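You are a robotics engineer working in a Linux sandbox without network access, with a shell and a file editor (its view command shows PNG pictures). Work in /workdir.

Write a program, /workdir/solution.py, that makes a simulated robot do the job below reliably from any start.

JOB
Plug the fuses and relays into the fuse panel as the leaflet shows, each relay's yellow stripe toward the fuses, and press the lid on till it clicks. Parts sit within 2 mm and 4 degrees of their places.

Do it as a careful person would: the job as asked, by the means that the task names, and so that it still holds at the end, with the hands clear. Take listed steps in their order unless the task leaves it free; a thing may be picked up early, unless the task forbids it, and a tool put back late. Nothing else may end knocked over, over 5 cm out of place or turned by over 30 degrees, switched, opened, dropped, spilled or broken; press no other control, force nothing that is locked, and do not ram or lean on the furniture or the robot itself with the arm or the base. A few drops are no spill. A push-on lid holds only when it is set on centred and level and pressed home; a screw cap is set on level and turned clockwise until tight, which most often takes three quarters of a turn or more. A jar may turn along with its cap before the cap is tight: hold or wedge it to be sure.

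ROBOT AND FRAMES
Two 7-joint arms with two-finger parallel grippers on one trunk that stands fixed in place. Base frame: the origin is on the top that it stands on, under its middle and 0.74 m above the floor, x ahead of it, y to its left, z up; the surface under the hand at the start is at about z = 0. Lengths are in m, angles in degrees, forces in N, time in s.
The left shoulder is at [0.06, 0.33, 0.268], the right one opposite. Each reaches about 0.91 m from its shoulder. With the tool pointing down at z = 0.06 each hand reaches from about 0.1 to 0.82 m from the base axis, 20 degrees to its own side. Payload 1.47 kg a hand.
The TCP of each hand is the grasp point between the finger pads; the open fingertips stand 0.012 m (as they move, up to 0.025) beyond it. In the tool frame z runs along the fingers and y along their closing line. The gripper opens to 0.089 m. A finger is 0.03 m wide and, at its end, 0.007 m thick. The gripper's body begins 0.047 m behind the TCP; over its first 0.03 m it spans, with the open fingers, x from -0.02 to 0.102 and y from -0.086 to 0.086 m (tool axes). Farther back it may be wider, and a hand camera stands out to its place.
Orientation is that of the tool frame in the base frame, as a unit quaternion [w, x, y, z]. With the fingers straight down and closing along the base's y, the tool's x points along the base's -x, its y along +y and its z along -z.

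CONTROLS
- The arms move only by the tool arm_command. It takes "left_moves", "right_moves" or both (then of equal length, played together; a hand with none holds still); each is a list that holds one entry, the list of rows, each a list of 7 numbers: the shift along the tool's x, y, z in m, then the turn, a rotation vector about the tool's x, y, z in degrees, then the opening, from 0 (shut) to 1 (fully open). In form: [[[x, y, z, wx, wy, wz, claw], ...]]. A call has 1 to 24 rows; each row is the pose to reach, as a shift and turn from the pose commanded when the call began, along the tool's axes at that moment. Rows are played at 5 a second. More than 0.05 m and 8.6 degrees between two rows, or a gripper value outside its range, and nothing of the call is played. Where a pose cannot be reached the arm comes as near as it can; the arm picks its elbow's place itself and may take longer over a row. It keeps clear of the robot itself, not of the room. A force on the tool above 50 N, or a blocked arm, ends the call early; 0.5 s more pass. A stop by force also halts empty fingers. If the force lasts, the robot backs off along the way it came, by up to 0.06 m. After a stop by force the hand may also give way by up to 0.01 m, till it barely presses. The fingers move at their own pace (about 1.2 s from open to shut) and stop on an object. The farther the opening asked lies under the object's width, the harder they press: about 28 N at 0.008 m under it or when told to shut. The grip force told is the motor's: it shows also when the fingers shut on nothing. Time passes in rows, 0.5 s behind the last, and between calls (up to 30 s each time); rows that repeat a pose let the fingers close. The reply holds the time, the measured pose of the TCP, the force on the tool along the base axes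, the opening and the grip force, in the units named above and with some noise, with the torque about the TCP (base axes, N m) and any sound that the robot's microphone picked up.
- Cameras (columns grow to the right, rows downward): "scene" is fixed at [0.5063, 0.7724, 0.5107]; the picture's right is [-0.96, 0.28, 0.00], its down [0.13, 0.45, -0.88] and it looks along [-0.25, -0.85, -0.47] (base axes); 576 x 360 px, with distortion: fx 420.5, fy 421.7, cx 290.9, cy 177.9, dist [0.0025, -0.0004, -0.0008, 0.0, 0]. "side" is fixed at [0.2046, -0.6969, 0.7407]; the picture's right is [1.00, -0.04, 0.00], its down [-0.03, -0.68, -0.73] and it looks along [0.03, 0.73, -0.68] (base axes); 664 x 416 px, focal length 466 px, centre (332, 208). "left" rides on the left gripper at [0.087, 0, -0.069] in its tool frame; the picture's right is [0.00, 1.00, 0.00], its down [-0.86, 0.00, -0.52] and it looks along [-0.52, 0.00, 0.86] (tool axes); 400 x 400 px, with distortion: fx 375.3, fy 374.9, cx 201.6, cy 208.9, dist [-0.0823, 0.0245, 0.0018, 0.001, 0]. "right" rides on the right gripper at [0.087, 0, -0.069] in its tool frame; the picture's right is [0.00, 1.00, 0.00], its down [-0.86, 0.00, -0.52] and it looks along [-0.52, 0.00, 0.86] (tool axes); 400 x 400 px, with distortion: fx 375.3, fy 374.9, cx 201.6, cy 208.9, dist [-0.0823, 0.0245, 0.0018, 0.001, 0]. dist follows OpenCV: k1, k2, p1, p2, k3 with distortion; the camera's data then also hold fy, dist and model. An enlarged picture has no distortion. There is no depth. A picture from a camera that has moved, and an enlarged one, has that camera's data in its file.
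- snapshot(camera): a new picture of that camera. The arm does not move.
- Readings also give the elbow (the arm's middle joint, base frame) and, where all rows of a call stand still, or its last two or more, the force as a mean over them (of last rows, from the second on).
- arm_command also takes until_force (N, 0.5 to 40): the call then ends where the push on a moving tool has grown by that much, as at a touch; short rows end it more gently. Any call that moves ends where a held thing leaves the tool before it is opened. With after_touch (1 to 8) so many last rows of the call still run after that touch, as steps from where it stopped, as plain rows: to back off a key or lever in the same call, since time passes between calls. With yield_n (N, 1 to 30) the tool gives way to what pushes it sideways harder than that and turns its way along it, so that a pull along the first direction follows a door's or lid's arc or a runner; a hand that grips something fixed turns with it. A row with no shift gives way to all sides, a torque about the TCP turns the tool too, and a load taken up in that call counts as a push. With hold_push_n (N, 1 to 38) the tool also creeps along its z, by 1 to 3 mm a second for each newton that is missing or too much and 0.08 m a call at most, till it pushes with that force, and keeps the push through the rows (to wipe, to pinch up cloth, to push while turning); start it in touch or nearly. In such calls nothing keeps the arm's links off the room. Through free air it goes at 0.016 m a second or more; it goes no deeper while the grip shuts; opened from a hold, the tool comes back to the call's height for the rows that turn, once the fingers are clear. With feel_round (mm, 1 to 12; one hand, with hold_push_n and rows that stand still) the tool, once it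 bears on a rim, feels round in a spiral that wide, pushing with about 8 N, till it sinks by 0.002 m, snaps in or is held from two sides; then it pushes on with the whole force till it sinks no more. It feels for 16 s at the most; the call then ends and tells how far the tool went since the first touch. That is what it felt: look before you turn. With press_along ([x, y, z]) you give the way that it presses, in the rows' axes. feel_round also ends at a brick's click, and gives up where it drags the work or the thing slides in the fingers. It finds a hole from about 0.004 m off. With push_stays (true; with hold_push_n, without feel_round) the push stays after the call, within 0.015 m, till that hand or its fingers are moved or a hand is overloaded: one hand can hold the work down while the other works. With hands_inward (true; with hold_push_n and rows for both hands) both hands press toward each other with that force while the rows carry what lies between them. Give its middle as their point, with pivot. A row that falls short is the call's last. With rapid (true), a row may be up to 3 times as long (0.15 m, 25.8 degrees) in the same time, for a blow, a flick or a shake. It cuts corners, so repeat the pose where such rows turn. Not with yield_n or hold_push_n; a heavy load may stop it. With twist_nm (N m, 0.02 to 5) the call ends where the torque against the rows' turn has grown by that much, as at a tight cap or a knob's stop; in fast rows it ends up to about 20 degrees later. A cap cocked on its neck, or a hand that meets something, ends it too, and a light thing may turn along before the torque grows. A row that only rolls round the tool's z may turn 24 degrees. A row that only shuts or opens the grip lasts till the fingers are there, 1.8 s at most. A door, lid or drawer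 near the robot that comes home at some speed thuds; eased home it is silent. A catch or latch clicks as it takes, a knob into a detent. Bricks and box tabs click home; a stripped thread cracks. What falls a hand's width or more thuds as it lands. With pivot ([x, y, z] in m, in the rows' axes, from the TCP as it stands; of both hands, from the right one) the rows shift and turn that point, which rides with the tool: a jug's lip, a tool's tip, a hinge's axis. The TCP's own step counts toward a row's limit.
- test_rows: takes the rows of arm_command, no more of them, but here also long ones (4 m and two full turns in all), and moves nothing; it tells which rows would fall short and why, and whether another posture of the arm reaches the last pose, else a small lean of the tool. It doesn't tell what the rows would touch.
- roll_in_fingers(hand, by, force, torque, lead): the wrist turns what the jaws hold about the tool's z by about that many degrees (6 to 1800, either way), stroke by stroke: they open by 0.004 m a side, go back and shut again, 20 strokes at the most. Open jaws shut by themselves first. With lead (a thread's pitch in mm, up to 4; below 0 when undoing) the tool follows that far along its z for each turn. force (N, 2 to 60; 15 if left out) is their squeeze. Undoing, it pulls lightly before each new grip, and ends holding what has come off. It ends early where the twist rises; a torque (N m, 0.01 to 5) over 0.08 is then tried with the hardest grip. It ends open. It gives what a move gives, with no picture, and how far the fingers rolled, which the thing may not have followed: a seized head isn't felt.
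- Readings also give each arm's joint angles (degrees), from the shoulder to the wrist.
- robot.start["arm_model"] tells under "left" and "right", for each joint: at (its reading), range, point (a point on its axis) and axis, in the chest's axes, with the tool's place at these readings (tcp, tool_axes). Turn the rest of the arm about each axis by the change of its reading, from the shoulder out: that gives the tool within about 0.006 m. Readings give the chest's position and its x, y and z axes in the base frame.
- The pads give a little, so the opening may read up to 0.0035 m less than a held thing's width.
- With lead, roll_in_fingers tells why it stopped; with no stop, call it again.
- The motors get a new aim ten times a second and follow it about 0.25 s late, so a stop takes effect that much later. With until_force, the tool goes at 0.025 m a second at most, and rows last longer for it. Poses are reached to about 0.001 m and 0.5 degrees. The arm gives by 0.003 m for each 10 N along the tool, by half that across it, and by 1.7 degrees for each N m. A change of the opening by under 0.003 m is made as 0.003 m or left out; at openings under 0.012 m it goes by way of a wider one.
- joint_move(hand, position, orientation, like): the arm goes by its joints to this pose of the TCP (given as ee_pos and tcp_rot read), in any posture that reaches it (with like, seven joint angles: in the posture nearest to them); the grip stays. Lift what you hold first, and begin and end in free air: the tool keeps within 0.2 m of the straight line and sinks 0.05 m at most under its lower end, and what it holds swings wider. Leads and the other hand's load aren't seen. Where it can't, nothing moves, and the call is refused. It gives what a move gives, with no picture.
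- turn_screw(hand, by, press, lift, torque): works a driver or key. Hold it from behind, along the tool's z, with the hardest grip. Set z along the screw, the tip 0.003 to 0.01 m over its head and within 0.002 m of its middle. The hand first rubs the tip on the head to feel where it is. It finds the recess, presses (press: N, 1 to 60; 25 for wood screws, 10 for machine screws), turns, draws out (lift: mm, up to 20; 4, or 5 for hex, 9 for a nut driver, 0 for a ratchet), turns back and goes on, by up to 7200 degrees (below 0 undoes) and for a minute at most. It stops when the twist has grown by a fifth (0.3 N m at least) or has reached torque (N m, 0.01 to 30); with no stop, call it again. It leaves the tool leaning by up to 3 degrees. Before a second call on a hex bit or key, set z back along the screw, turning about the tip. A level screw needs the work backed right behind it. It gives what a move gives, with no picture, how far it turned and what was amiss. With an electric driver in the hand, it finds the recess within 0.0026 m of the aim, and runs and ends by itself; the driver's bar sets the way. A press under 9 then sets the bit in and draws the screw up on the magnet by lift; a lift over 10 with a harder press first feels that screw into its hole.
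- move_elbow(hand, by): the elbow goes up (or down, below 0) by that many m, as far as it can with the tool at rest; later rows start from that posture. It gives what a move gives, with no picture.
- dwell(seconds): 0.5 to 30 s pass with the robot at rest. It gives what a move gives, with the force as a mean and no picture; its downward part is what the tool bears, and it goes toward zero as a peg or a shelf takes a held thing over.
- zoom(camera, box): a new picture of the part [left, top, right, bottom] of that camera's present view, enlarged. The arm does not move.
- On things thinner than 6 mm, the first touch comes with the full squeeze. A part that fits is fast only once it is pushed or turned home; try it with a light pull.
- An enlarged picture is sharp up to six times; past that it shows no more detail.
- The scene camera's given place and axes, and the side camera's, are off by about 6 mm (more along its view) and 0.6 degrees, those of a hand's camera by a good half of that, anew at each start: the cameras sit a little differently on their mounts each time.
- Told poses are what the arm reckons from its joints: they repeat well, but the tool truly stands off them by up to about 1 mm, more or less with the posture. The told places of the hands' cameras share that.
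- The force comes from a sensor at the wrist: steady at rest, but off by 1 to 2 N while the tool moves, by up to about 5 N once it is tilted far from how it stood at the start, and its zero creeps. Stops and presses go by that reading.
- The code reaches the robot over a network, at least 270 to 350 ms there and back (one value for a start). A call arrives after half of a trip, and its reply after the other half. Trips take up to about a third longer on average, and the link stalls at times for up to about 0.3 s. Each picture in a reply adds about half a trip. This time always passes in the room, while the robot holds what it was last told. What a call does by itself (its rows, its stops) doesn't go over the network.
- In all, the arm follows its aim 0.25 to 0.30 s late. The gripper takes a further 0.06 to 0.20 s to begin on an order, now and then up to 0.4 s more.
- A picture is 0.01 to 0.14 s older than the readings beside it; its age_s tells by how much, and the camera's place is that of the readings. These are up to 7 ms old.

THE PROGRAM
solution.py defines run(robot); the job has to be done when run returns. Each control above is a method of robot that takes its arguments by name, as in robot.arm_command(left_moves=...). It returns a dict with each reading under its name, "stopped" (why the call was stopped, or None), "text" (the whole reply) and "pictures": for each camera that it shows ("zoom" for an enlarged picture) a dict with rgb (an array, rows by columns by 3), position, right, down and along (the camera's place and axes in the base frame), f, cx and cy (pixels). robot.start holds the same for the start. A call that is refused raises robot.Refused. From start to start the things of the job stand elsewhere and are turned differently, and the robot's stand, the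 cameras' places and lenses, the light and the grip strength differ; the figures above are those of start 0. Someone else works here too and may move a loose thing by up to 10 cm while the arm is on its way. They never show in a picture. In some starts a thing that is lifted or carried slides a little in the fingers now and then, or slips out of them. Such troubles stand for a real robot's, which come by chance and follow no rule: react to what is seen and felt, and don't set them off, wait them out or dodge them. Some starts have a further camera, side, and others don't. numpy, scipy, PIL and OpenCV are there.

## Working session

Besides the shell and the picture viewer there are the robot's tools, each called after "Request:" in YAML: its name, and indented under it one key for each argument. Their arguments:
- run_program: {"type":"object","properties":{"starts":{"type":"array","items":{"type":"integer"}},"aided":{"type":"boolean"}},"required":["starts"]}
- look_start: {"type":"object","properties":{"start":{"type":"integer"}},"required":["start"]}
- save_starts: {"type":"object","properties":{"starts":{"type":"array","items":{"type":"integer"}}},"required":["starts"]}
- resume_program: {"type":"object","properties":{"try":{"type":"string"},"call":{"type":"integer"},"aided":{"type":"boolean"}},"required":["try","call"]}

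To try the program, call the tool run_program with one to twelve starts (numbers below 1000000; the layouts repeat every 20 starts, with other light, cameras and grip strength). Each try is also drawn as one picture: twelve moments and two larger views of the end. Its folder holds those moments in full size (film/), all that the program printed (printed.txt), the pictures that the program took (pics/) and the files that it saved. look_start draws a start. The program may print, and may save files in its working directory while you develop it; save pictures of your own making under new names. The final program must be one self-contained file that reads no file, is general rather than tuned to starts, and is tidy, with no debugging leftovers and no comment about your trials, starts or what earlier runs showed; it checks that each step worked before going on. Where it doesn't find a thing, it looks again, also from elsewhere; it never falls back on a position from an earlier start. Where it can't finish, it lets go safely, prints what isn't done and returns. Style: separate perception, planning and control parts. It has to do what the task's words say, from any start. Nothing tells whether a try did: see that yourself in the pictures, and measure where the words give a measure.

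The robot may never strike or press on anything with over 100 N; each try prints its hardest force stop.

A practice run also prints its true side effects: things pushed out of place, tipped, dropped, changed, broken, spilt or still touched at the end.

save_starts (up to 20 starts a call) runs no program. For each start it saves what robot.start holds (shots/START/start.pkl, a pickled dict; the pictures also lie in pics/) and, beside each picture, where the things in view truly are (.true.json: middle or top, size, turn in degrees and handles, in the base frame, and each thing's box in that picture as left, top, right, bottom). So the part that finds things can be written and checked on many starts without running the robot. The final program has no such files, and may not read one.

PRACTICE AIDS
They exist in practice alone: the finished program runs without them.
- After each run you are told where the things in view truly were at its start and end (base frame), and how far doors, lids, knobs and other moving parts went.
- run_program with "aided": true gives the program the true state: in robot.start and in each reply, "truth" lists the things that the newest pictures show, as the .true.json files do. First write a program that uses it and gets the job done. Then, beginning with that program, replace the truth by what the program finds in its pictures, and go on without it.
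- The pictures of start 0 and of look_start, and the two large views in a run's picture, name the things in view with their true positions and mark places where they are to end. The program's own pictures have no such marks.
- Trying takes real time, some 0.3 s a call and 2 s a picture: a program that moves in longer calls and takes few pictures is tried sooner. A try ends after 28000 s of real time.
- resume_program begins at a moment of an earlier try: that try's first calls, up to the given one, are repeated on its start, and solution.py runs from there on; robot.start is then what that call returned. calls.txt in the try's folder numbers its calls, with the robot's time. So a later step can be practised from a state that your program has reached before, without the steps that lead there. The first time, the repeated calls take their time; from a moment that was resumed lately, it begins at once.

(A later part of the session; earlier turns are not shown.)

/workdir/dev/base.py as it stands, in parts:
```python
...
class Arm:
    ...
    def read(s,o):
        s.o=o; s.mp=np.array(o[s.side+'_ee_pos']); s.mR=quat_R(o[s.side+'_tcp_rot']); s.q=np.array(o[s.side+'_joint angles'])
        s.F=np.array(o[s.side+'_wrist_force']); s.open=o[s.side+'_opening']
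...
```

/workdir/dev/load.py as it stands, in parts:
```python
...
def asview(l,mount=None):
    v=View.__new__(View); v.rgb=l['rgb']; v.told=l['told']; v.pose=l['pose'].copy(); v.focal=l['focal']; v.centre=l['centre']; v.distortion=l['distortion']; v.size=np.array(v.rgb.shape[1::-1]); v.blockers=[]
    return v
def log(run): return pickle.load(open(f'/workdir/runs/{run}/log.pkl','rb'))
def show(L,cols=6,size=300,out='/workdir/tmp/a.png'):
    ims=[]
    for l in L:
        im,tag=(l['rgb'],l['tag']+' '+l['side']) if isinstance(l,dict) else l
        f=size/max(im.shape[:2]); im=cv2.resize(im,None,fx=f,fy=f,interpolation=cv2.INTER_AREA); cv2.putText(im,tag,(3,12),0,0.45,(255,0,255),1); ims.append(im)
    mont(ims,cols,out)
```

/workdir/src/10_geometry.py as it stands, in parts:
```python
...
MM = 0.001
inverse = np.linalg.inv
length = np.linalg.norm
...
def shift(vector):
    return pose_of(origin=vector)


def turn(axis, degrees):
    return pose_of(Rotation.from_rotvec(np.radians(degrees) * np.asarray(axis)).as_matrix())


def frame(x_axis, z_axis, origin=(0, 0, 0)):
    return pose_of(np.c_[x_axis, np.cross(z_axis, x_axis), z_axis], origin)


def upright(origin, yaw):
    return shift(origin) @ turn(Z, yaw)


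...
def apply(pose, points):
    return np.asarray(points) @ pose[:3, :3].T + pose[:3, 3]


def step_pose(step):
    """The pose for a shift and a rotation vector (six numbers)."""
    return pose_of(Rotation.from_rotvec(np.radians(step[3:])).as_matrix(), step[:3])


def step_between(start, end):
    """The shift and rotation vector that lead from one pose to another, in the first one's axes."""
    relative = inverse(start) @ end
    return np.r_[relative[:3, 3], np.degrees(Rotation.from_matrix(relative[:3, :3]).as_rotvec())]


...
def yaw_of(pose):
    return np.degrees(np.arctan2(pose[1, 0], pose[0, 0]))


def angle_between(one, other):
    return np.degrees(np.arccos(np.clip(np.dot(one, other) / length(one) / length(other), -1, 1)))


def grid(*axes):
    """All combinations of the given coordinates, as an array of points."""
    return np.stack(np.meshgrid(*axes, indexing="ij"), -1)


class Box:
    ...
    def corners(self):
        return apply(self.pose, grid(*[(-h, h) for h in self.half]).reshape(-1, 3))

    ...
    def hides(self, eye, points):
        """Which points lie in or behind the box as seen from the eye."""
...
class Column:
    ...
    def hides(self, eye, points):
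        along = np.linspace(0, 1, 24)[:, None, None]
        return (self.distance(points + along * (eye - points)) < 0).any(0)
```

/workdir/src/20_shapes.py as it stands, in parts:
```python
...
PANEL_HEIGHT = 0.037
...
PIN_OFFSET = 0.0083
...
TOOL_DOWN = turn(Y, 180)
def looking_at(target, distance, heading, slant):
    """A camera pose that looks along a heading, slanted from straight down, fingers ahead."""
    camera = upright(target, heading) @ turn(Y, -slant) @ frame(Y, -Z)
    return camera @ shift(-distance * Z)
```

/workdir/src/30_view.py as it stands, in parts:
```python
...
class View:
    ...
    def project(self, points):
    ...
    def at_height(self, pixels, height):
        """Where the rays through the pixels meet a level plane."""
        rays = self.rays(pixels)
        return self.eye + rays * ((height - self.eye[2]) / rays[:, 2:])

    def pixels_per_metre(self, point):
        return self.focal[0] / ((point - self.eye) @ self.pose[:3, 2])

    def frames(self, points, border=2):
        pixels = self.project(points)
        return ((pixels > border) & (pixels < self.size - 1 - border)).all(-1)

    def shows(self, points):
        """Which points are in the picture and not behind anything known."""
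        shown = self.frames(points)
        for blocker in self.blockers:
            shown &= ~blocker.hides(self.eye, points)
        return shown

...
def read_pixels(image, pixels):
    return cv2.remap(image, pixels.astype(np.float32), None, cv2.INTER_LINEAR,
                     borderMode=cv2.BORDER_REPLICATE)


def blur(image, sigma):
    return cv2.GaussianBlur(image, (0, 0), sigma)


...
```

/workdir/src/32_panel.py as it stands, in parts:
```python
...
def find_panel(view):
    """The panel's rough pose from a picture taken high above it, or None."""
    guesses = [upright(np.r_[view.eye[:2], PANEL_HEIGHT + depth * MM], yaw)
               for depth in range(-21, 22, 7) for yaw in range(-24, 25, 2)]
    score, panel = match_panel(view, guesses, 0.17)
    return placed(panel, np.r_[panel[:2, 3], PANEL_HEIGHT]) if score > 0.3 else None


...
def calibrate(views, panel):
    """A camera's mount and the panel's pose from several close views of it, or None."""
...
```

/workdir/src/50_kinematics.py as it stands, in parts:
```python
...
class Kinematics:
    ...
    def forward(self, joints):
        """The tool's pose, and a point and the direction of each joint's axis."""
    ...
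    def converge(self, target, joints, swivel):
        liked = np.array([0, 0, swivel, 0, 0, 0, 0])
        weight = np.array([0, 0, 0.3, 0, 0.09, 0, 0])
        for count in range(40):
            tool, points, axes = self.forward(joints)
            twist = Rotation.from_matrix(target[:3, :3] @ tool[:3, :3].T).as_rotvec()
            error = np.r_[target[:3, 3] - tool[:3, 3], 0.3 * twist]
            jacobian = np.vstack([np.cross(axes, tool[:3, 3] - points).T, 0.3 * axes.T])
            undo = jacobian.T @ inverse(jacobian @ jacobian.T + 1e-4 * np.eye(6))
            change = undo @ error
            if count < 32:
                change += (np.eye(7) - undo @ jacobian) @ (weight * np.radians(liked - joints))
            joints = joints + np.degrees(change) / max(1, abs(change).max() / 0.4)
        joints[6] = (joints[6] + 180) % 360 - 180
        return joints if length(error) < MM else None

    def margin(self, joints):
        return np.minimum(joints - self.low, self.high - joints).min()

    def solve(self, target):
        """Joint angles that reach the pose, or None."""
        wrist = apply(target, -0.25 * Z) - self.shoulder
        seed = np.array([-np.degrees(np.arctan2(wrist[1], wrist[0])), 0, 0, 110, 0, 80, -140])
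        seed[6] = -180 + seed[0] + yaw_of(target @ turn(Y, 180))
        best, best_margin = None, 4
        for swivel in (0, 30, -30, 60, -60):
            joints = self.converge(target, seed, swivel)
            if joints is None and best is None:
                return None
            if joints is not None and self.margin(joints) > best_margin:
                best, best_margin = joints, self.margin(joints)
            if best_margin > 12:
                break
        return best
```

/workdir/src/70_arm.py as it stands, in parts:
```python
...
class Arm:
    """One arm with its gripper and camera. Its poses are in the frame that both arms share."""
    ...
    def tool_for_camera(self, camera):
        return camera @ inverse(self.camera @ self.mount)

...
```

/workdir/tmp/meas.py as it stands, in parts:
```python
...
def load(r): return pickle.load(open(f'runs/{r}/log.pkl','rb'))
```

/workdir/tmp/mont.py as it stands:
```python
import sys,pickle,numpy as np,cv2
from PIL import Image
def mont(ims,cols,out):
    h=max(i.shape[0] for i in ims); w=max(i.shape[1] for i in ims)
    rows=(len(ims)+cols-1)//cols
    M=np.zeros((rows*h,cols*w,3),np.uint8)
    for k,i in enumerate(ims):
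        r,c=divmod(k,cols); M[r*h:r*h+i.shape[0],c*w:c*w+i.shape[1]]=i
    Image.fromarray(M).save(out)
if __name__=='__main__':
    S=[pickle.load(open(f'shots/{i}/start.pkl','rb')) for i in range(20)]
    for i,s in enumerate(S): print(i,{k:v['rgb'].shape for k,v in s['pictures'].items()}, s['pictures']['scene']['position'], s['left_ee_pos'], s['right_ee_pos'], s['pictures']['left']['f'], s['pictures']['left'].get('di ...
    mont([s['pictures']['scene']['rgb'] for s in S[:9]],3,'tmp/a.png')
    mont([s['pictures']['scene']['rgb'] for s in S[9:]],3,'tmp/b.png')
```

```bash
cd /workdir; cat > tmp/t4.py <<'EOF'
exec(open('dev/load.py').read())
s=pickle.load(open('shots/5/start.pkl','rb'))
class Rb: start=s
np.set_printoptions(precision=0)
for side,args in(('left',([0.45,-0.04,0],0.42,0,0)),('left',([0.39,0.32,0],0.42,0,0)),('right',([0.31,-0.05,0.037],0.25,0,50)),('right',([0.31,-0.05,0.037],0.22,-90,31)),('right',([0.36,-0.27,0],0.42,0,0))):
    a=Arm(Rb,side); K=a.kinematics; T=a.tool_for_camera(looking_at(*args))
    wrist = apply(T, -0.25 * Z) - K.shoulder
    seed = np.array([-np.degrees(np.arctan2(wrist[1], wrist[0])), 0, 0, 110, 0, 80, -140]); seed[6] = -180 + seed[0] + yaw_of(T @ turn(Y, 180))
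    print(side,args,seed)
    for sw in(0,30,-30,60,-60): print('  ',sw,K.converge(T,seed,sw))
EOF
python3 tmp/t4.py
```

```text
left ([0.45, -0.04, 0], 0.42, 0, 0) [  34.    0.    0.  110.    0.   80. -146.]
   0 None
   30 None
   -30 None
   60 None
   -60 None
left ([0.39, 0.32, 0], 0.42, 0, 0) [   1.    0.    0.  110.    0.   80. -179.]
   0 [   1.    5.    0.   96.    1.  110. -179.]
   30 [ -27.    6.   30.   96.   -1.  110. -176.]
   -30 [ 29.   6. -30.  96.   2. 110. 179.]
   60 [ -53.   10.   60.   96.   -5.  110. -172.]
   -60 [ 56.  10. -60.  95.   6. 111. 175.]
right ([0.31, -0.05, 0.037], 0.25, 0, 50) [ -74.    0.    0.  110.    0.   80. -254.]
   0 [ -82. -153.   10.  151.   96.  156. -173.]
   30 [ -50. -145.   39.  151.   89.  140. -175.]
   -30 [-106. -153.  -13.  152.  105.  167. -170.]
   60 [ -21. -118.   63.  151.   77.  108. -171.]
   -60 [-120. -151.  -25.  153.  113.  172. -164.]
right ([0.31, -0.05, 0.037], 0.22, -90, 31) [ -51.    0.    0.  110.    0.   80. -321.]
   0 [ 50.  -8.   1. 139.   0.  49. -39.]
   30 [ 21. -10.  30. 139.   6.  50. -44.]
   -30 [ 80. -10. -29. 139.  -6.  50. -34.]
   60 [ -7. -15.  57. 138.  17.  51. -52.]
   -60 [108. -15. -56. 138. -16.  51. -27.]
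right ([0.36, -0.27, 0], 0.42, 0, 0) [  -7.    0.    0.  110.    0.   80. -187.]
   0 [   7.   -0.    0.  102.    4.  109. -173.]
   30 [ -23.   -0.   30.  102.    4.  109. -173.]
   -30 [  37.   -0.  -30.  102.    4.  109. -172.]
   60 [ -53.   -0.   60.  102.    4.  109. -173.]
   -60 [  67.   -0.  -60.  102.    4.  109. -172.]
```

```bash
cd /workdir; python3 - <<'EOF'
s=open('src/50_kinematics.py').read()
a=s.index('    def margin'); 
s=s[:a]+'''    def solve(self, target):
        """Joint angles that reach the pose, or None."""
        wrist = apply(target, -0.25 * Z) - self.shoulder
        bearing = np.degrees(np.arctan2(wrist[1], wrist[0]))
        roll = 180 + self.axes[0, 2] * (bearing - yaw_of(target @ TOOL_DOWN))
        seed = np.array([self.axes[0, 2] * bearing, 0, 0, 110, 0, 80, roll])
        for swivel in (0, 40, -40):
            joints = self.converge(target, seed, swivel)
            if joints is None:
                break
            if np.minimum(joints - self.low, self.high - joints).min() > 4 and abs(joints[4]) < 100:
                return joints
        return None
'''
s=s.replace("        return joints if length(error) < MM else None","        self.err=length(error)\n        return joints if length(error) < MM else None")
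open('src/50_kinematics.py','w').write(s)
EOF
cat > tmp/t4.py <<'EOF'
exec(open('dev/load.py').read())
s=pickle.load(open('shots/5/start.pkl','rb'))
class Rb: start=s
np.set_printoptions(precision=3)
for side,args in(('left',([0.45,-0.04,0],0.42,0,0)),('left',([0.42,-0.04,0],0.42,0,0)),('left',([0.40,-0.04,0],0.42,0,0)),('right',([0.31,-0.05,0.037],0.25,0,50)),('right',([0.31,-0.05,0.037],0.22,-90,31)),('right',([0.45,0.07,0],0.42,0,0))):
    a=Arm(Rb,side); K=a.kinematics; T=a.tool_for_camera(looking_at(*args))
    q=K.solve(T); print(side,args,q,K.err,T[:3,3])
    if q is not None: P=K.forward(q)[1]; print(length(P[5]-P[1]),P[5])
print(K.axes[0], length(K.points[3]-K.points[1]),length(K.points[5]-K.points[3]))
EOF
python3 tmp/t4.py
```

```text
left ([0.45, -0.04, 0], 0.42, 0, 0) None 0.02294263738583471 [ 0.488 -0.041  0.315]
left ([0.42, -0.04, 0], 0.42, 0, 0) [  32.79    44.782    3.233   38.484   17.83   121.505 -138.437] 5.802765473691825e-13 [ 0.458 -0.041  0.315]
0.6428663995866268 [0.537 0.009 0.556]
left ([0.4, -0.04, 0], 0.42, 0, 0) [  33.903   36.794    2.638   51.888   18.046  116.006 -139.297] 6.837148496014304e-16 [ 0.438 -0.041  0.315]
0.6283253592946973 [0.516 0.009 0.557]
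right ([0.31, -0.05, 0.037], 0.25, 0, 50) [ 65.04  -28.933   4.279 158.718 -22.107  45.277 -96.008] 1.2979665866183623e-16 [ 0.222 -0.05   0.159]
0.24902274637685257 [ 0.134 -0.126  0.39 ]
right ([0.31, -0.05, 0.037], 0.22, -90, 31) [ 50.901  -8.376   0.    138.872  -0.009  49.397 -38.988] 2.907316054048428e-16 [ 0.31  -0.022  0.155]
0.34698510927670945 [ 0.262 -0.081  0.402]
right ([0.45, 0.07, 0], 0.42, 0, 0) None 0.035265208277215396 [0.487 0.07  0.316]
[0. 0. 1.] 0.29774668914198865 0.35117397357062785
```

```bash
cd /workdir; sed -i '/self.err=length/d' src/50_kinematics.py; cat >> dev/load.py <<'EOF'
RUNS=sorted(os.path.basename(d) for d in glob.glob('/workdir/runs/01[01]_start*'))
def fixed(run):
    """log with mounts recomputed"""
    f=f'/workdir/tmp/fix_{run}.pkl'
    if os.path.exists(f): return pickle.load(open(f,'rb'))
    L=log(run); p=find_panel(asview(L[0])); fit={}
    for side in('left','right'): fit[side]=calibrate([asview(l) for l in L if l['tag']=='cal' and l['side']==side],p)
    panel=upright(np.r_[(fit['left'][1][:2,3]+fit['right'][1][:2,3])/2,PANEL_HEIGHT],(yaw_of(fit['left'][1])+yaw_of(fit['right'][1]))/2)
    L=[l for l in L if l['tag']!='fit']
    for l in L:
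        m,q=fit[l['side']]; w=shift(panel[:3,3]-q[:3,3]); l['pose']=w@l['told']@m; l['tcp']=w@l['tcp']
    pickle.dump((L,panel),open(f,'wb')); return L,panel
EOF
python3 - <<'EOF'
exec(open('dev/load.py').read())
ims=[]
for r in RUNS:
    L,p=fixed(r)
    P=[l for l in L if l['tag']=='part'][0::2]
    ims+=[(l['rgb'],r[-2:]) for l in P[:10]]+[(np.zeros((400,400,3),np.uint8),'')]*(10-len(P))
show(ims,10,160)
EOF
```

```text
(no output)
```

View /workdir/tmp/a.png

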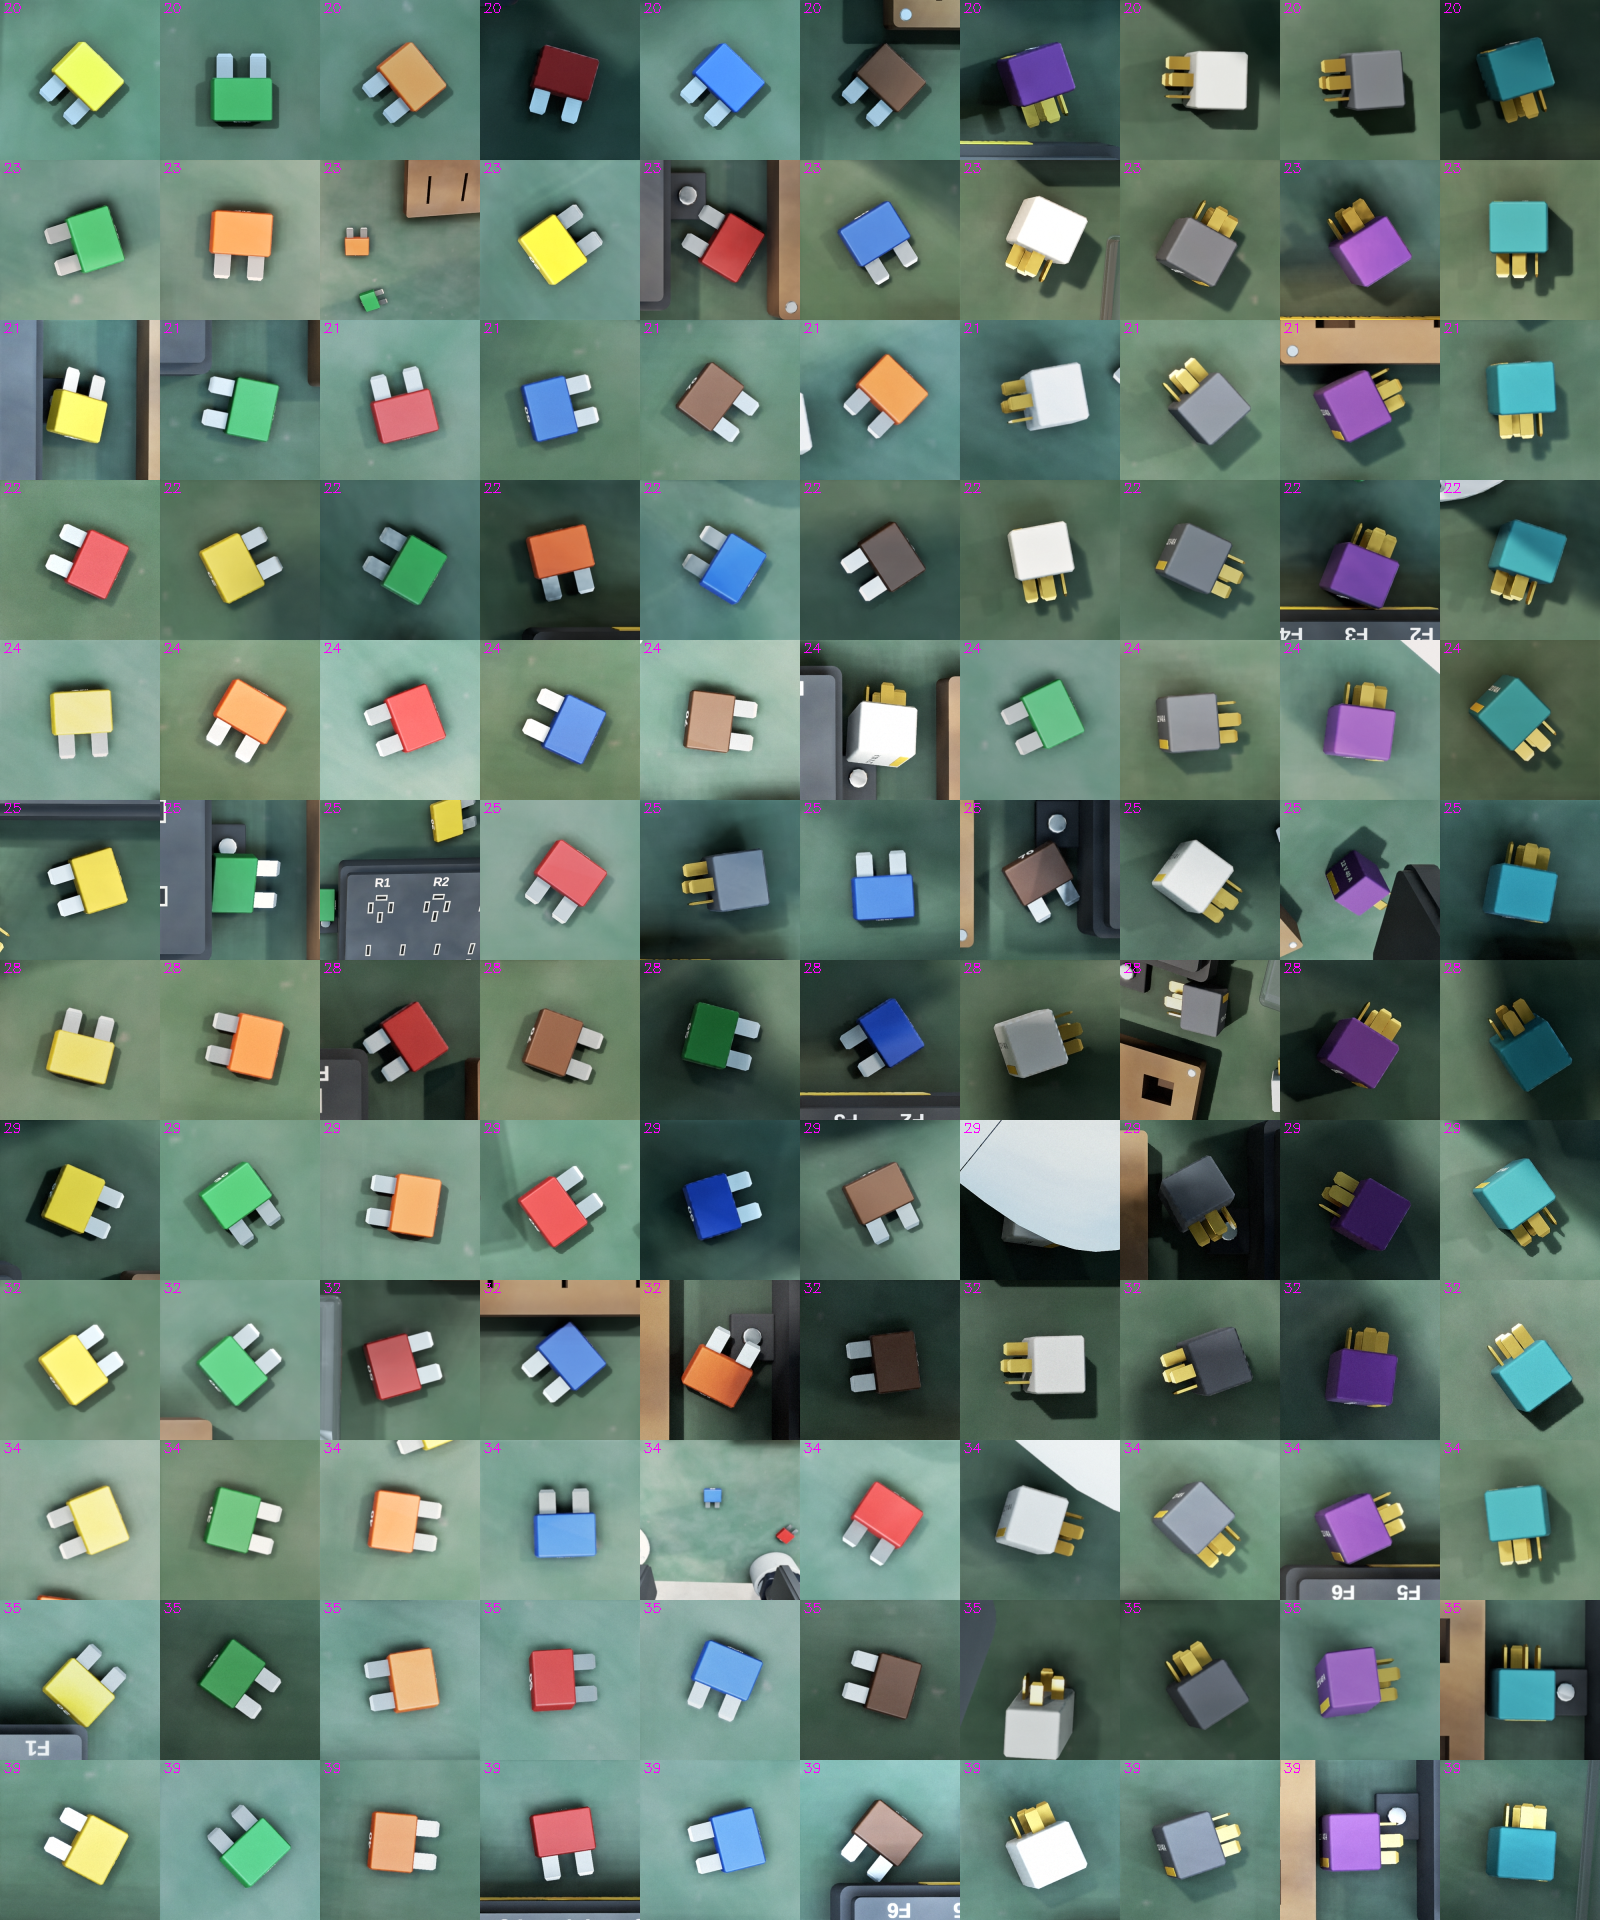

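```bash
cd /workdir; cat > src/34_fit.py <<'EOF'
# --------------------------------------------------------------------------------------------------
# Perception: fitting the edges of a known shape to pictures
# --------------------------------------------------------------------------------------------------

DIRECTIONS = 8
OPPONENT = np.array([[0.25, 0.25, 0.25], [0.7, -0.7, 0], [0.35, 0.35, -0.7]], np.float32)


class EdgePicture:
    """A view prepared for finding edges near a place: changes of hue count more than shadows."""

    def __init__(self, view, place):
        self.view = view
        self.per_mm = view.pixels_per_metre(np.asarray(place)) * MM
        tones = np.log(view.rgb.astype(np.float32) + 20) @ OPPONENT.T
        self.tones = blur(tones, max(0.7, 0.25 * self.per_mm))
        self.slopes = [slope * self.per_mm for slope in np.gradient(self.tones, axis=(1, 0))]
        self.faint = 0.03 + 1.5 * np.median(length(self.slopes[0], axis=-1))

    def clearness(self, slope):
        """From 0 for no edge to 1 for a clear one."""
        return slope ** 2 / (slope ** 2 + (2 * self.faint) ** 2)

    def evidence(self, reach):
        """For each direction, how clear the best edge within reach of each pixel is."""
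        size = 2 * round(reach / MM * self.per_mm) + 1
        disc = cv2.getStructuringElement(cv2.MORPH_ELLIPSE, (size, size))
        across = [length(np.cos(a) * self.slopes[1] - np.sin(a) * self.slopes[0], axis=-1)
                  for a in np.arange(DIRECTIONS) * np.pi / DIRECTIONS]
        maps = [np.maximum(across[k] - 1.5 * across[k - DIRECTIONS // 2], 0) for k in range(DIRECTIONS)]
        return np.array([blur(cv2.dilate(self.clearness(m), disc), size / 4) for m in maps])

    def profiles(self, points, tangents, normals, offsets):
        """How steeply the picture changes across edges, at offsets from each of their points."""
        lines = points[:, None] + offsets[:, None] * normals[:, None]
        pixels = self.view.project(lines)
        along = self.view.project(points + MM * tangents) - self.view.project(points)
        along /= length(along, axis=1, keepdims=True) + 1e-9
        du, dv = (read_pixels(slope, pixels) for slope in self.slopes)
        cos, sin = along[:, 0, None, None], along[:, 1, None, None]
        return np.maximum(length(cos * dv - sin * du, axis=-1)
                          - 1.5 * length(cos * du + sin * dv, axis=-1), 0)


class Outline:
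    """The edges of some boxes as rows of points. Of a thin box only the silhouette counts."""

    def __init__(self, boxes, spacing=2 * MM):
        self.boxes = boxes
        rows = []
        for box in boxes:
            axes = box.pose[:3, :3].T
            for k, one, other in itertools.product(range(3), (-1, 1), (-1, 1)):
                i, j = (k + 1) % 3, (k + 2) % 3
                count = min(int(2 * box.half[k] / spacing), 30)
                for along in (np.arange(count) + 0.5 - count / 2) / (count + 0.5) * 2 * box.half[k]:
                    point = (box.pose[:3, 3] + along * axes[k] + one * box.half[i] * axes[i]
                             + other * box.half[j] * axes[j])
                    rows.append([*point, *axes[k], *one * axes[i], *other * axes[j],
                                 0.3 * (box.half.min() > MM)])
        rows = np.array(rows)
        self.points, self.tangents, self.crease_weight = rows[:, :3], rows[:, 3:6], rows[:, 12]
        self.faces = rows[:, 6:12].reshape(-1, 2, 3)

    def turned_to(self, view, pose):
        """The edge points that face a camera: places, tangents, normals in the picture, weights."""
        eye = apply(inverse(pose), view.eye)
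        sight = eye - self.points
        facing = np.einsum("nkd,nd->nk", self.faces, sight) > 0
        weights = np.where(facing.all(1), self.crease_weight, facing.any(1))
        keep = np.flatnonzero(weights)
        for box in self.boxes:
            keep = keep[~box.hides(eye, self.points[keep])]
        normals = np.cross(self.tangents[keep], sight[keep]) / length(sight[keep], axis=1)[:, None]
        foreshortening = length(normals, axis=1) + 1e-9
        rotation = pose[:3, :3].T
        return (apply(pose, self.points[keep]), self.tangents[keep] @ rotation,
                normals @ rotation / foreshortening[:, None], weights[keep] * foreshortening)

    def seen(self, view, pose):
        """The same, without what lies out of the picture or behind other things."""
        edges = self.turned_to(view, pose)
        shown = view.shows(edges[0])
        return [column[shown] for column in edges]


def search(outline, pictures, poses, offsets, count):
    """The best few of the given poses, each moved by the offset that suits it best."""
    evidence = [picture.evidence(1.2 * MM) for picture in pictures]
    found = []
    for pose in poses:
        scores = np.zeros(len(offsets))
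        for picture, maps in zip(pictures, evidence):
            view = picture.view
            points, tangents, _, weights = outline.turned_to(view, pose)
            pixels = view.project(points)
            along = view.project(points + MM * tangents) - pixels
            bins = np.round(np.arctan2(along[:, 1], along[:, 0]) / np.pi * DIRECTIONS).astype(int)
            middle = points.mean(0)
            moved = pixels + (view.project(middle + offsets) - view.project(middle))[:, None]
            moved = np.clip(moved + 0.5, 0, view.size - 1).astype(int)
            scores += maps[bins % DIRECTIONS, moved[..., 1], moved[..., 0]] @ weights / weights.sum()
        found.append((scores.max(), shift(offsets[scores.argmax()]) @ pose))
    return [pose for _, pose in sorted(found, key=lambda entry: -entry[0])[:count]]


def refine(outline, pictures, pose, slack, windows=(2, 1.5, 1.2, 0.9, 0.7, 0.5, 0.5)):
    """Draw a pose onto the edges in the pictures.

    The slack tells how far it may plausibly move along and about its own axes.
    """
    start = pose
    for window in windows:
        offsets = np.linspace(-2.5, 2.5, 31) * window * MM
        stiffness = np.diag(1 / np.square(slack))
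        pull = stiffness @ -step_between(start, pose)
        for picture in pictures:
            points, tangents, normals, weights = outline.seen(picture.view, pose)
            if not len(points):
                continue
            slopes = picture.profiles(points, tangents, normals, offsets)
            nearness = np.exp(-0.5 * (offsets / (window * MM)) ** 2)
            votes = (slopes * nearness ** 0.5) ** 4 + 1e-12
            gaps = votes @ offsets / votes.sum(1)
            weights = weights * picture.clearness((slopes * nearness).max(1)) / (0.8 * MM) ** 2
            weights /= 1 + (gaps / (window * MM)) ** 2
            ways = normals @ pose[:3, :3]
            rows = np.c_[ways, np.radians(np.cross(apply(inverse(pose), points), ways))]
            stiffness += rows.T @ (rows * weights[:, None])
            pull += rows.T @ (weights * gaps)
        pose = pose @ step_pose(np.linalg.solve(stiffness, pull))
    return pose


def agreement(outline, picture, pose):
    """The share of the outline that the picture bears out, and the share of it that is in view."""
    points, tangents, normals, weights = outline.seen(picture.view, pose)
    if not len(points):
        return 0.0, 0.0
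    slopes = picture.profiles(points, tangents, normals, np.linspace(-0.4, 0.4, 5) * MM)
    whole = outline.turned_to(picture.view, pose)[3].sum()
    return picture.clearness(slopes.max(1)) @ weights / weights.sum(), weights.sum() / whole

EOF
cat > src/22_kinds.py <<'EOF'
class Kind:
    """A fuse or a relay. Its frame lies in the face with the pins, z along them.

    The x axis runs along a fuse's width, and from a relay's stripe to its crosswise pin.
    """

    def __init__(self, name, letter, size, pin_length, pins, rests):
        self.name, self.letter, self.size, self.pin_length = name, letter, np.array(size), pin_length
        self.body = Box(size, (0, 0, -size[2] / 2))
        self.pins = [Box((a, b, pin_length), (x, y, pin_length / 2)) for x, y, a, b in pins]
        self.boxes = [self.body, *self.pins]
        self.corners = np.concatenate([box.corners() for box in self.boxes])
        self.rests = rests

    def resting(self, rest, place, yaw):
        """The pose in which it rests on a level surface with the middle of its body over a place."""
        pose = turn(Z, yaw) @ rest
        low = apply(pose, self.corners)[:, 2].min()
        return shift(place - np.r_[apply(pose, self.body.pose[:3, 3])[:2], low]) @ pose


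FLAT, ON_EDGE = frame(Y, X), frame(Z, X)
PINS_UP, PINS_DOWN = np.eye(4), frame(X, -Z)
FUSE = Kind("fuse", "F", (0.0293, 0.0089, 0.0216), 0.0127,
            [(-PIN_OFFSET, 0, 0.008, 0.0008), (PIN_OFFSET, 0, 0.008, 0.0008)],
            [(FLAT, 360), (ON_EDGE, 360), (PINS_UP, 180)])
RELAY = Kind("relay", "R", (0.028, 0.028, 0.025), 0.012,
             [(-PIN_OFFSET, 0, 0.0063, 0.0008), (0, -PIN_OFFSET, 0.0063, 0.0008),
              (0, PIN_OFFSET, 0.0063, 0.0008), (PIN_OFFSET, 0, 0.0008, 0.0063)],
             [(FLAT, 360), (PINS_UP, 90), (PINS_DOWN, 90)])
EOF
cat >> dev/load.py <<'EOF'
def draw(v,outline,pose,col=(255,0,255),im=None):
    im=v.rgb.copy() if im is None else im
    for p in v.project(outline.seen(v,pose)[0]): cv2.circle(im,(int(round(p[0]*8)),int(round(p[1]*8))),10,col,-1,cv2.LINE_AA,3)
    return im
def groups(L):
    G={}
    for l in L:
        if l['tag'] in('part','near'): G.setdefault(tuple(l['truth']['centre']),[]).append(l)
    return list(G.values())
EOF
cat > tmp/t5.py <<'EOF'
exec(open('dev/load.py').read())
OL={k:Outline(k.boxes) for k in(FUSE,RELAY)}
rng=np.random.default_rng(0)
ims=[];E=[]
for r in RUNS:
    L,p=fixed(r)
    for g in groups(L):
        t=g[0]['truth']; c=np.array(t['centre']); t0=time.time()
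        V=[asview(l) for l in g if l['tag']=='part']; V=[v for v in V if v.pixels_per_metre(c)>2500 and v.frames(c,100)]
        if len(V)<2: continue
        place=np.r_[c[:2]+rng.uniform(-.005,.005,2),0]
        P=[EdgePicture(v,c) for v in V]
        off=grid(np.arange(-14,15,2),np.arange(-14,15,2),[0,4]).reshape(-1,3)*MM
        res=[]
        for k in(FUSE,RELAY):
            poses=[k.resting(rest,place,y) for rest,span in k.rests for y in range(0,span,10)]
            for q in search(OL[k],P,poses,off,5):
                for roll in((0,90,180,270) if k is RELAY else (0,)):
                    f=refine(OL[k],P,q@turn(Z,roll),[0.005]*3+[10]*3)
                    res.append((np.mean([agreement(OL[k],p_,f)[0] for p_ in P]),k,f))
        res.sort(key=lambda e:-e[0]); s,k,f=res[0]
        mid=apply(f,[0,0,(k.pin_length-k.size[2])/2]); yaw=np.degrees(np.arctan2(f[1,2],f[0,2])); tilt=angle_between(-f[:3,2],Z)
        e=np.r_[(mid-c)*1e3,(yaw-t['yaw']+180)%360-180,tilt-t['tilt']]; E.append(e)
        wrong=[x[0] for x in res if x[1] is not k or angle_between(x[2][:3,2],f[:3,2])>20][0]
        bad=(k.name not in t['name']) or abs(e[:3]).max()>2 or abs(e[3:]).max()>3
        if bad or s-wrong<0.12 or s<0.6:
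            print(r[-2:],k.name,c,round(s,2),round(wrong,2),e,round(time.time()-t0,1)); ims+=[(draw(v,OL[k],f),r[-2:]) for v in V]
print(np.median(abs(np.array(E)),0),np.median(E,0),len(E))
show(ims[:24],6,300)
EOF
time python3 tmp/t5.py
```

```text
20 fuse [0.472 0.114 0.004] 0.94 0.62 [ 0.905 -2.007  0.433 -0.1    1.139] 1.5
20 fuse [0.362 0.309 0.004] 0.92 0.61 [ 0.508 -1.657  0.835  0.163  4.115] 1.4
20 fuse [0.089 0.062 0.004] 0.93 0.58 [   0.153   -1.73     0.421 -179.912    3.559] 1.4
20 fuse [0.196 0.205 0.004] 0.91 0.6 [   0.759   -1.736    0.198 -179.909    2.504] 1.3
20 fuse [0.4   0.105 0.004] 0.83 0.53 [   0.127   -2.26     0.433 -179.529    7.842] 1.4
20 relay [0.225 0.014 0.014] 0.88 0.51 [ 0.411 -2.238  0.138 -0.394  0.553] 1.4
20 relay [ 0.173 -0.29   0.014] 0.89 0.68 [ 0.14  -2.416  4.11  -0.831  1.459] 1.3
20 relay [ 0.457 -0.324  0.014] 0.89 0.63 [-0.678 -2.592  0.722 -0.771  1.412] 1.2
20 relay [ 0.212 -0.131  0.014] 0.88 0.53 [ 0.065 -2.625  0.92   0.104  0.273] 1.4
23 fuse [ 0.333 -0.017  0.005] 0.9 0.61 [   0.44    -1.638    1.93  -179.568    8.106] 1.3
23 fuse [ 0.205 -0.255  0.004] 0.95 0.62 [  0.929  -0.687   1.008 179.505   2.568] 1.4
21 fuse [0.262 0.075 0.01 ] 0.92 0.6 [-0.449 -1.269  0.152 79.591  3.126] 1.3
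21 fuse [0.331 0.072 0.004] 0.85 0.55 [ 0.542 -1.95   0.115 -0.658 -3.57 ] 1.2
21 fuse [0.349 0.293 0.004] 0.94 0.61 [ -0.65   -1.337   1.271 179.992  -0.792] 1.3
21 fuse [0.439 0.146 0.004] 0.92 0.59 [  0.052  -1.052   0.63  179.263   1.951] 1.2
21 fuse [0.376 0.187 0.004] 0.9 0.56 [  0.139  -1.663  -0.286 179.924   0.505] 1.3
21 fuse [ 0.106 -0.112  0.004] 0.94 0.56 [-1.002 -0.401  4.141 -0.226  1.505] 1.4
21 relay [ 0.34  -0.279  0.014] 0.86 0.69 [-1.734  0.126  2.039 -0.247  1.423] 1.3
22 fuse [0.422 0.199 0.004] 0.94 0.61 [  -0.221    0.175   -0.042 -179.989    0.09 ] 1.3
22 fuse [ 0.426 -0.204  0.004] 0.94 0.61 [-0.204  0.116  0.968  0.278  3.024] 1.2
22 fuse [ 0.094 -0.007  0.004] 0.94 0.6 [   0.075   -0.207    0.321 -179.987   -1.384] 1.4
22 fuse [ 0.477 -0.145  0.004] 0.91 0.56 [   0.489    0.053    0.275 -179.68    -1.015] 1.4
22 relay [ 0.156 -0.288  0.014] 0.85 0.56 [-0.015 -0.008  2.579 -0.057  0.78 ] 1.4
24 fuse [0.135 0.128 0.004] 0.93 0.6 [  0.941  -0.12   -0.412 179.839   0.729] 1.4
24 fuse [0.452 0.129 0.004] 0.94 0.6 [   0.328   -0.34     1.07  -179.44    -0.895] 1.5
24 fuse [0.215 0.111 0.004] 0.91 0.58 [   0.245    0.171    0.208 -179.93     2.89 ] 1.3
25 fuse [0.348 0.01  0.004] 0.94 0.61 [ 0.988  0.125  1.062 -0.811  3.518] 1.4
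25 fuse [0.278 0.123 0.008] 0.8 0.58 [ 0.368  0.701  0.275 88.435 -3.32 ] 1.3
25 fuse [ 0.454 -0.026  0.004] 0.95 0.68 [ -0.455   0.414  -1.211 177.892  -3.855] 1.2
25 fuse [ 0.29  -0.122  0.006] 0.81 0.49 [-0.281  0.602  0.581 31.089  1.96 ] 1.4
28 fuse [0.252 0.075 0.004] 0.93 0.58 [   0.045   -0.011    0.824 -179.584    2.534] 1.3
28 fuse [0.428 0.205 0.004] 0.91 0.58 [   0.401   -0.28     0.478 -179.719    1.819] 1.3
28 fuse [ 0.144 -0.022  0.004] 0.89 0.55 [-0.242  0.427  0.576 -0.039  4.098] 1.2
28 fuse [ 0.227 -0.011  0.004] 0.89 0.52 [   0.353    0.218    0.346 -179.5      1.165] 1.3
29 fuse [0.48  0.124 0.004] 0.94 0.61 [   0.179   -0.067    1.583 -179.79     5.127] 1.5
29 fuse [0.13  0.086 0.004] 0.92 0.6 [ -0.188  -0.336   0.596 179.101   2.912] 1.3
29 fuse [0.19  0.162 0.004] 0.87 0.51 [   0.267   -0.467    0.527 -179.737   -0.509] 1.4
29 relay [ 0.117 -0.223  0.014] 0.56 0.49 [ 0.933 -0.783  0.579  0.165  0.699] 1.4
29 relay [ 0.296 -0.182  0.018] 0.68 0.47 [   1.519   -0.786    1.247 -177.833   -2.211] 1.4
32 fuse [0.433 0.248 0.004] 0.95 0.61 [ 0.126  0.056  0.989 -0.552  3.213] 1.4
32 fuse [0.232 0.241 0.004] 0.9 0.58 [-0.222 -0.609  1.234  0.146  4.753] 1.5
32 fuse [0.413 0.094 0.004] 0.95 0.63 [  0.418  -0.177   0.793 179.529   0.124] 1.4
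32 fuse [0.395 0.167 0.004] 0.94 0.61 [   0.55    -0.462    0.847 -179.584    0.498] 1.3
32 fuse [ 0.324 -0.18   0.008] 0.89 0.58 [   0.814    0.004    1.045 -179.654    3.807] 1.3
32 fuse [ 0.202 -0.086  0.004] 0.86 0.51 [   0.11    -0.498    0.202 -179.847   -2.005] 1.3
34 fuse [0.163 0.142 0.004] 0.91 0.58 [  0.636  -0.024   1.359 179.443  -1.303] 1.2
34 fuse [ 0.098 -0.007  0.004] 0.92 0.58 [  1.36   -0.08    0.488 179.948  -1.281] 1.2
35 fuse [0.092 0.    0.004] 0.89 0.58 [-0.169 -1.271  1.457  1.212  5.687] 1.4
35 fuse [0.003 0.125 0.004] 0.87 0.58 [  -0.365   -0.025    1.737 -179.993    2.544] 1.3
35 fuse [0.22  0.34  0.004] 0.86 0.57 [  0.303  -1.618   0.774 179.387   2.627] 1.3
35 fuse [0.419 0.323 0.004] 0.88 0.56 [  -0.335   -1.412   -0.075 -179.714    4.315] 1.3
35 relay [ 0.205 -0.14   0.014] 0.91 0.56 [ -0.89   -0.499   0.4   -90.659   1.602] 1.2
39 fuse [0.496 0.252 0.004] 0.94 0.6 [ 0.297  0.452  0.597 -0.353  3.489] 1.4
39 fuse [0.227 0.036 0.004] 0.94 0.61 [  0.753   0.342   1.135 179.624  -0.014] 1.2
39 fuse [0.189 0.122 0.004] 0.93 0.6 [   0.369    0.532    0.008 -179.742    0.149] 1.3
39 fuse [ 0.233 -0.029  0.004] 0.9 0.57 [ 1.099  0.059  0.626 44.523 -0.167] 1.3
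39 relay [ 0.323 -0.085  0.014] 0.92 0.69 [ -0.     -0.669  -0.537 173.348  -1.952] 1.2
[0.418 0.427 0.656 0.471 1.188] [ 0.179 -0.27   0.63  -0.05   0.729] 115
real	2m34.372s
user	2m33.151s
sys	0m1.228s
```

```bash
cd /workdir; cat > src/36_parts.py <<'EOF'
# --------------------------------------------------------------------------------------------------
# Perception: the loose parts
# --------------------------------------------------------------------------------------------------


def find_patches(view, height=0.015):
    """Evenly coloured patches of a part's size that stand out from the table.

    Gives each one's strength and pixel, the strongest first.
    """
    per_mm = view.pixels_per_metre(view.at_height([view.centre], height)[0]) * MM
    tones = blur(np.log(view.rgb.astype(np.float32) + 20) @ OPPONENT.T, 0.8)
    slope = length(np.concatenate(np.gradient(tones, axis=(0, 1)), -1), axis=-1)
    table = np.median(tones.reshape(-1, 3), axis=0)
    patches = []
    for level in np.geomspace(0.2, 0.015, 12):
        _, labels, stats, middles = cv2.connectedComponentsWithStats(
            (slope < level).astype(np.uint8), connectivity=4)
        for label in np.flatnonzero(abs(np.log(stats[:, 4] / per_mm ** 2 / 420)) < 1.3):
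            left, top, width, tall, area = stats[label]
            inside = labels[top:top + tall, left:left + width] == label
            sides = np.add(cv2.minAreaRect(np.argwhere(inside))[1], 1)
            if area < 0.62 * sides.prod() or sides.max() > 45 * per_mm:
                continue
            colours = tones[top:top + tall, left:left + width][inside]
            strength = min(length((np.median(colours, axis=0) - table) * [0.4, 1, 1]), 0.4) * level ** 0.5
            patches.append((strength * area / sides.prod(), middles[label]))
    kept = []
    for strength, pixel in sorted(patches, key=lambda patch: -patch[0]):
        if all(length(pixel - other) > 16 * per_mm for _, other in kept):
            kept.append((strength, pixel))
    return kept

EOF
cat > tmp/t6.py <<'EOF'
exec(open('dev/load.py').read())
ims=[];TS=[];FS=[]
for r in RUNS:
    L,p=fixed(r); T=[np.array(g[0]['truth']['centre']) for g in groups(L)]; best=np.zeros(len(T)); nf=[]
    for l in L:
        if l['tag']!='survey': continue
        v=asview(l); P=find_patches(v); im=v.rgb.copy(); uv=v.project(np.array(T)); f=0
        for s,px in P:
            d=length(uv-px,axis=1)
            if d.min()<16: best[d.argmin()]=max(best[d.argmin()],s); TS.append(s)
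            else: FS.append(s); f+=s>0.02
            cv2.circle(im,tuple(px.astype(int).tolist()),14,(255,0,255) if d.min()>=16 else (0,255,255),1); cv2.putText(im,'%d'%(s*1000),tuple((px+12).astype(int).tolist()),0,0.4,(255,255,0))
        nf.append(int(f))
        if r[-2:] in sys.argv[1:]: ims.append((im,r[-2:]))
    print(r,np.sort(best*1000).astype(int),nf)
print(np.percentile(TS,[1,5,20,50]),np.percentile(FS,[50,80,90,99]),len(FS))
show(ims,4,400)
EOF
time python3 tmp/t6.py 29 35
```

```text
010_start20 [ 29  81  96 112 124 128 137 140 148 154] [5, 5, 0, 5, 15, 3, 3, 8]
010_start23 [ 43  72  89 100 139 139 143 157 161 173] [1, 7, 3, 3, 9, 6, 6, 7]
011_start21 [ 37  79  87 107 121 124 125 125 129 140] [0, 2, 1, 2, 5, 8, 3, 4]
011_start22 [ 35  71  79 112 123 123 124 142 143 157] [0, 1, 2, 3, 4, 4, 5, 5]
011_start24 [ 38  61  67  75  96 113 123 124 125 132] [1, 1, 1, 3, 5, 7, 4, 4]
011_start25 [ 41  65 113 125 127 139 142 142 143 147] [5, 2, 3, 2, 9, 4, 4, 5]
011_start28 [ 49  90  92 123 125 127 137 140 142 156] [6, 3, 0, 4, 13, 6, 2, 6]
011_start29 [ 55  67  94  97 115 116 138 139 141 145] [7, 6, 1, 9, 11, 2, 2, 6]
011_start32 [ 70  88  99 109 119 121 123 126 138 140] [3, 0, 1, 3, 17, 3, 5, 6]
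011_start34 [ 72  78  79  90  99 100 107 113 125 139] [4, 5, 3, 1, 5, 6, 5, 2]
011_start35 [ 77  86  90  91  94  96  97 110 141 159] [1, 1, 2, 3, 5, 3, 4, 6]
011_start39 [ 47  69  74  83  86  90 117 128 128 138] [8, 2, 1, 2, 4, 6, 4, 6]
[0.021 0.032 0.063 0.104] [0.036 0.121 0.136 0.164] 529
real	0m4.183s
user	0m4.660s
sys	0m0.409s
```

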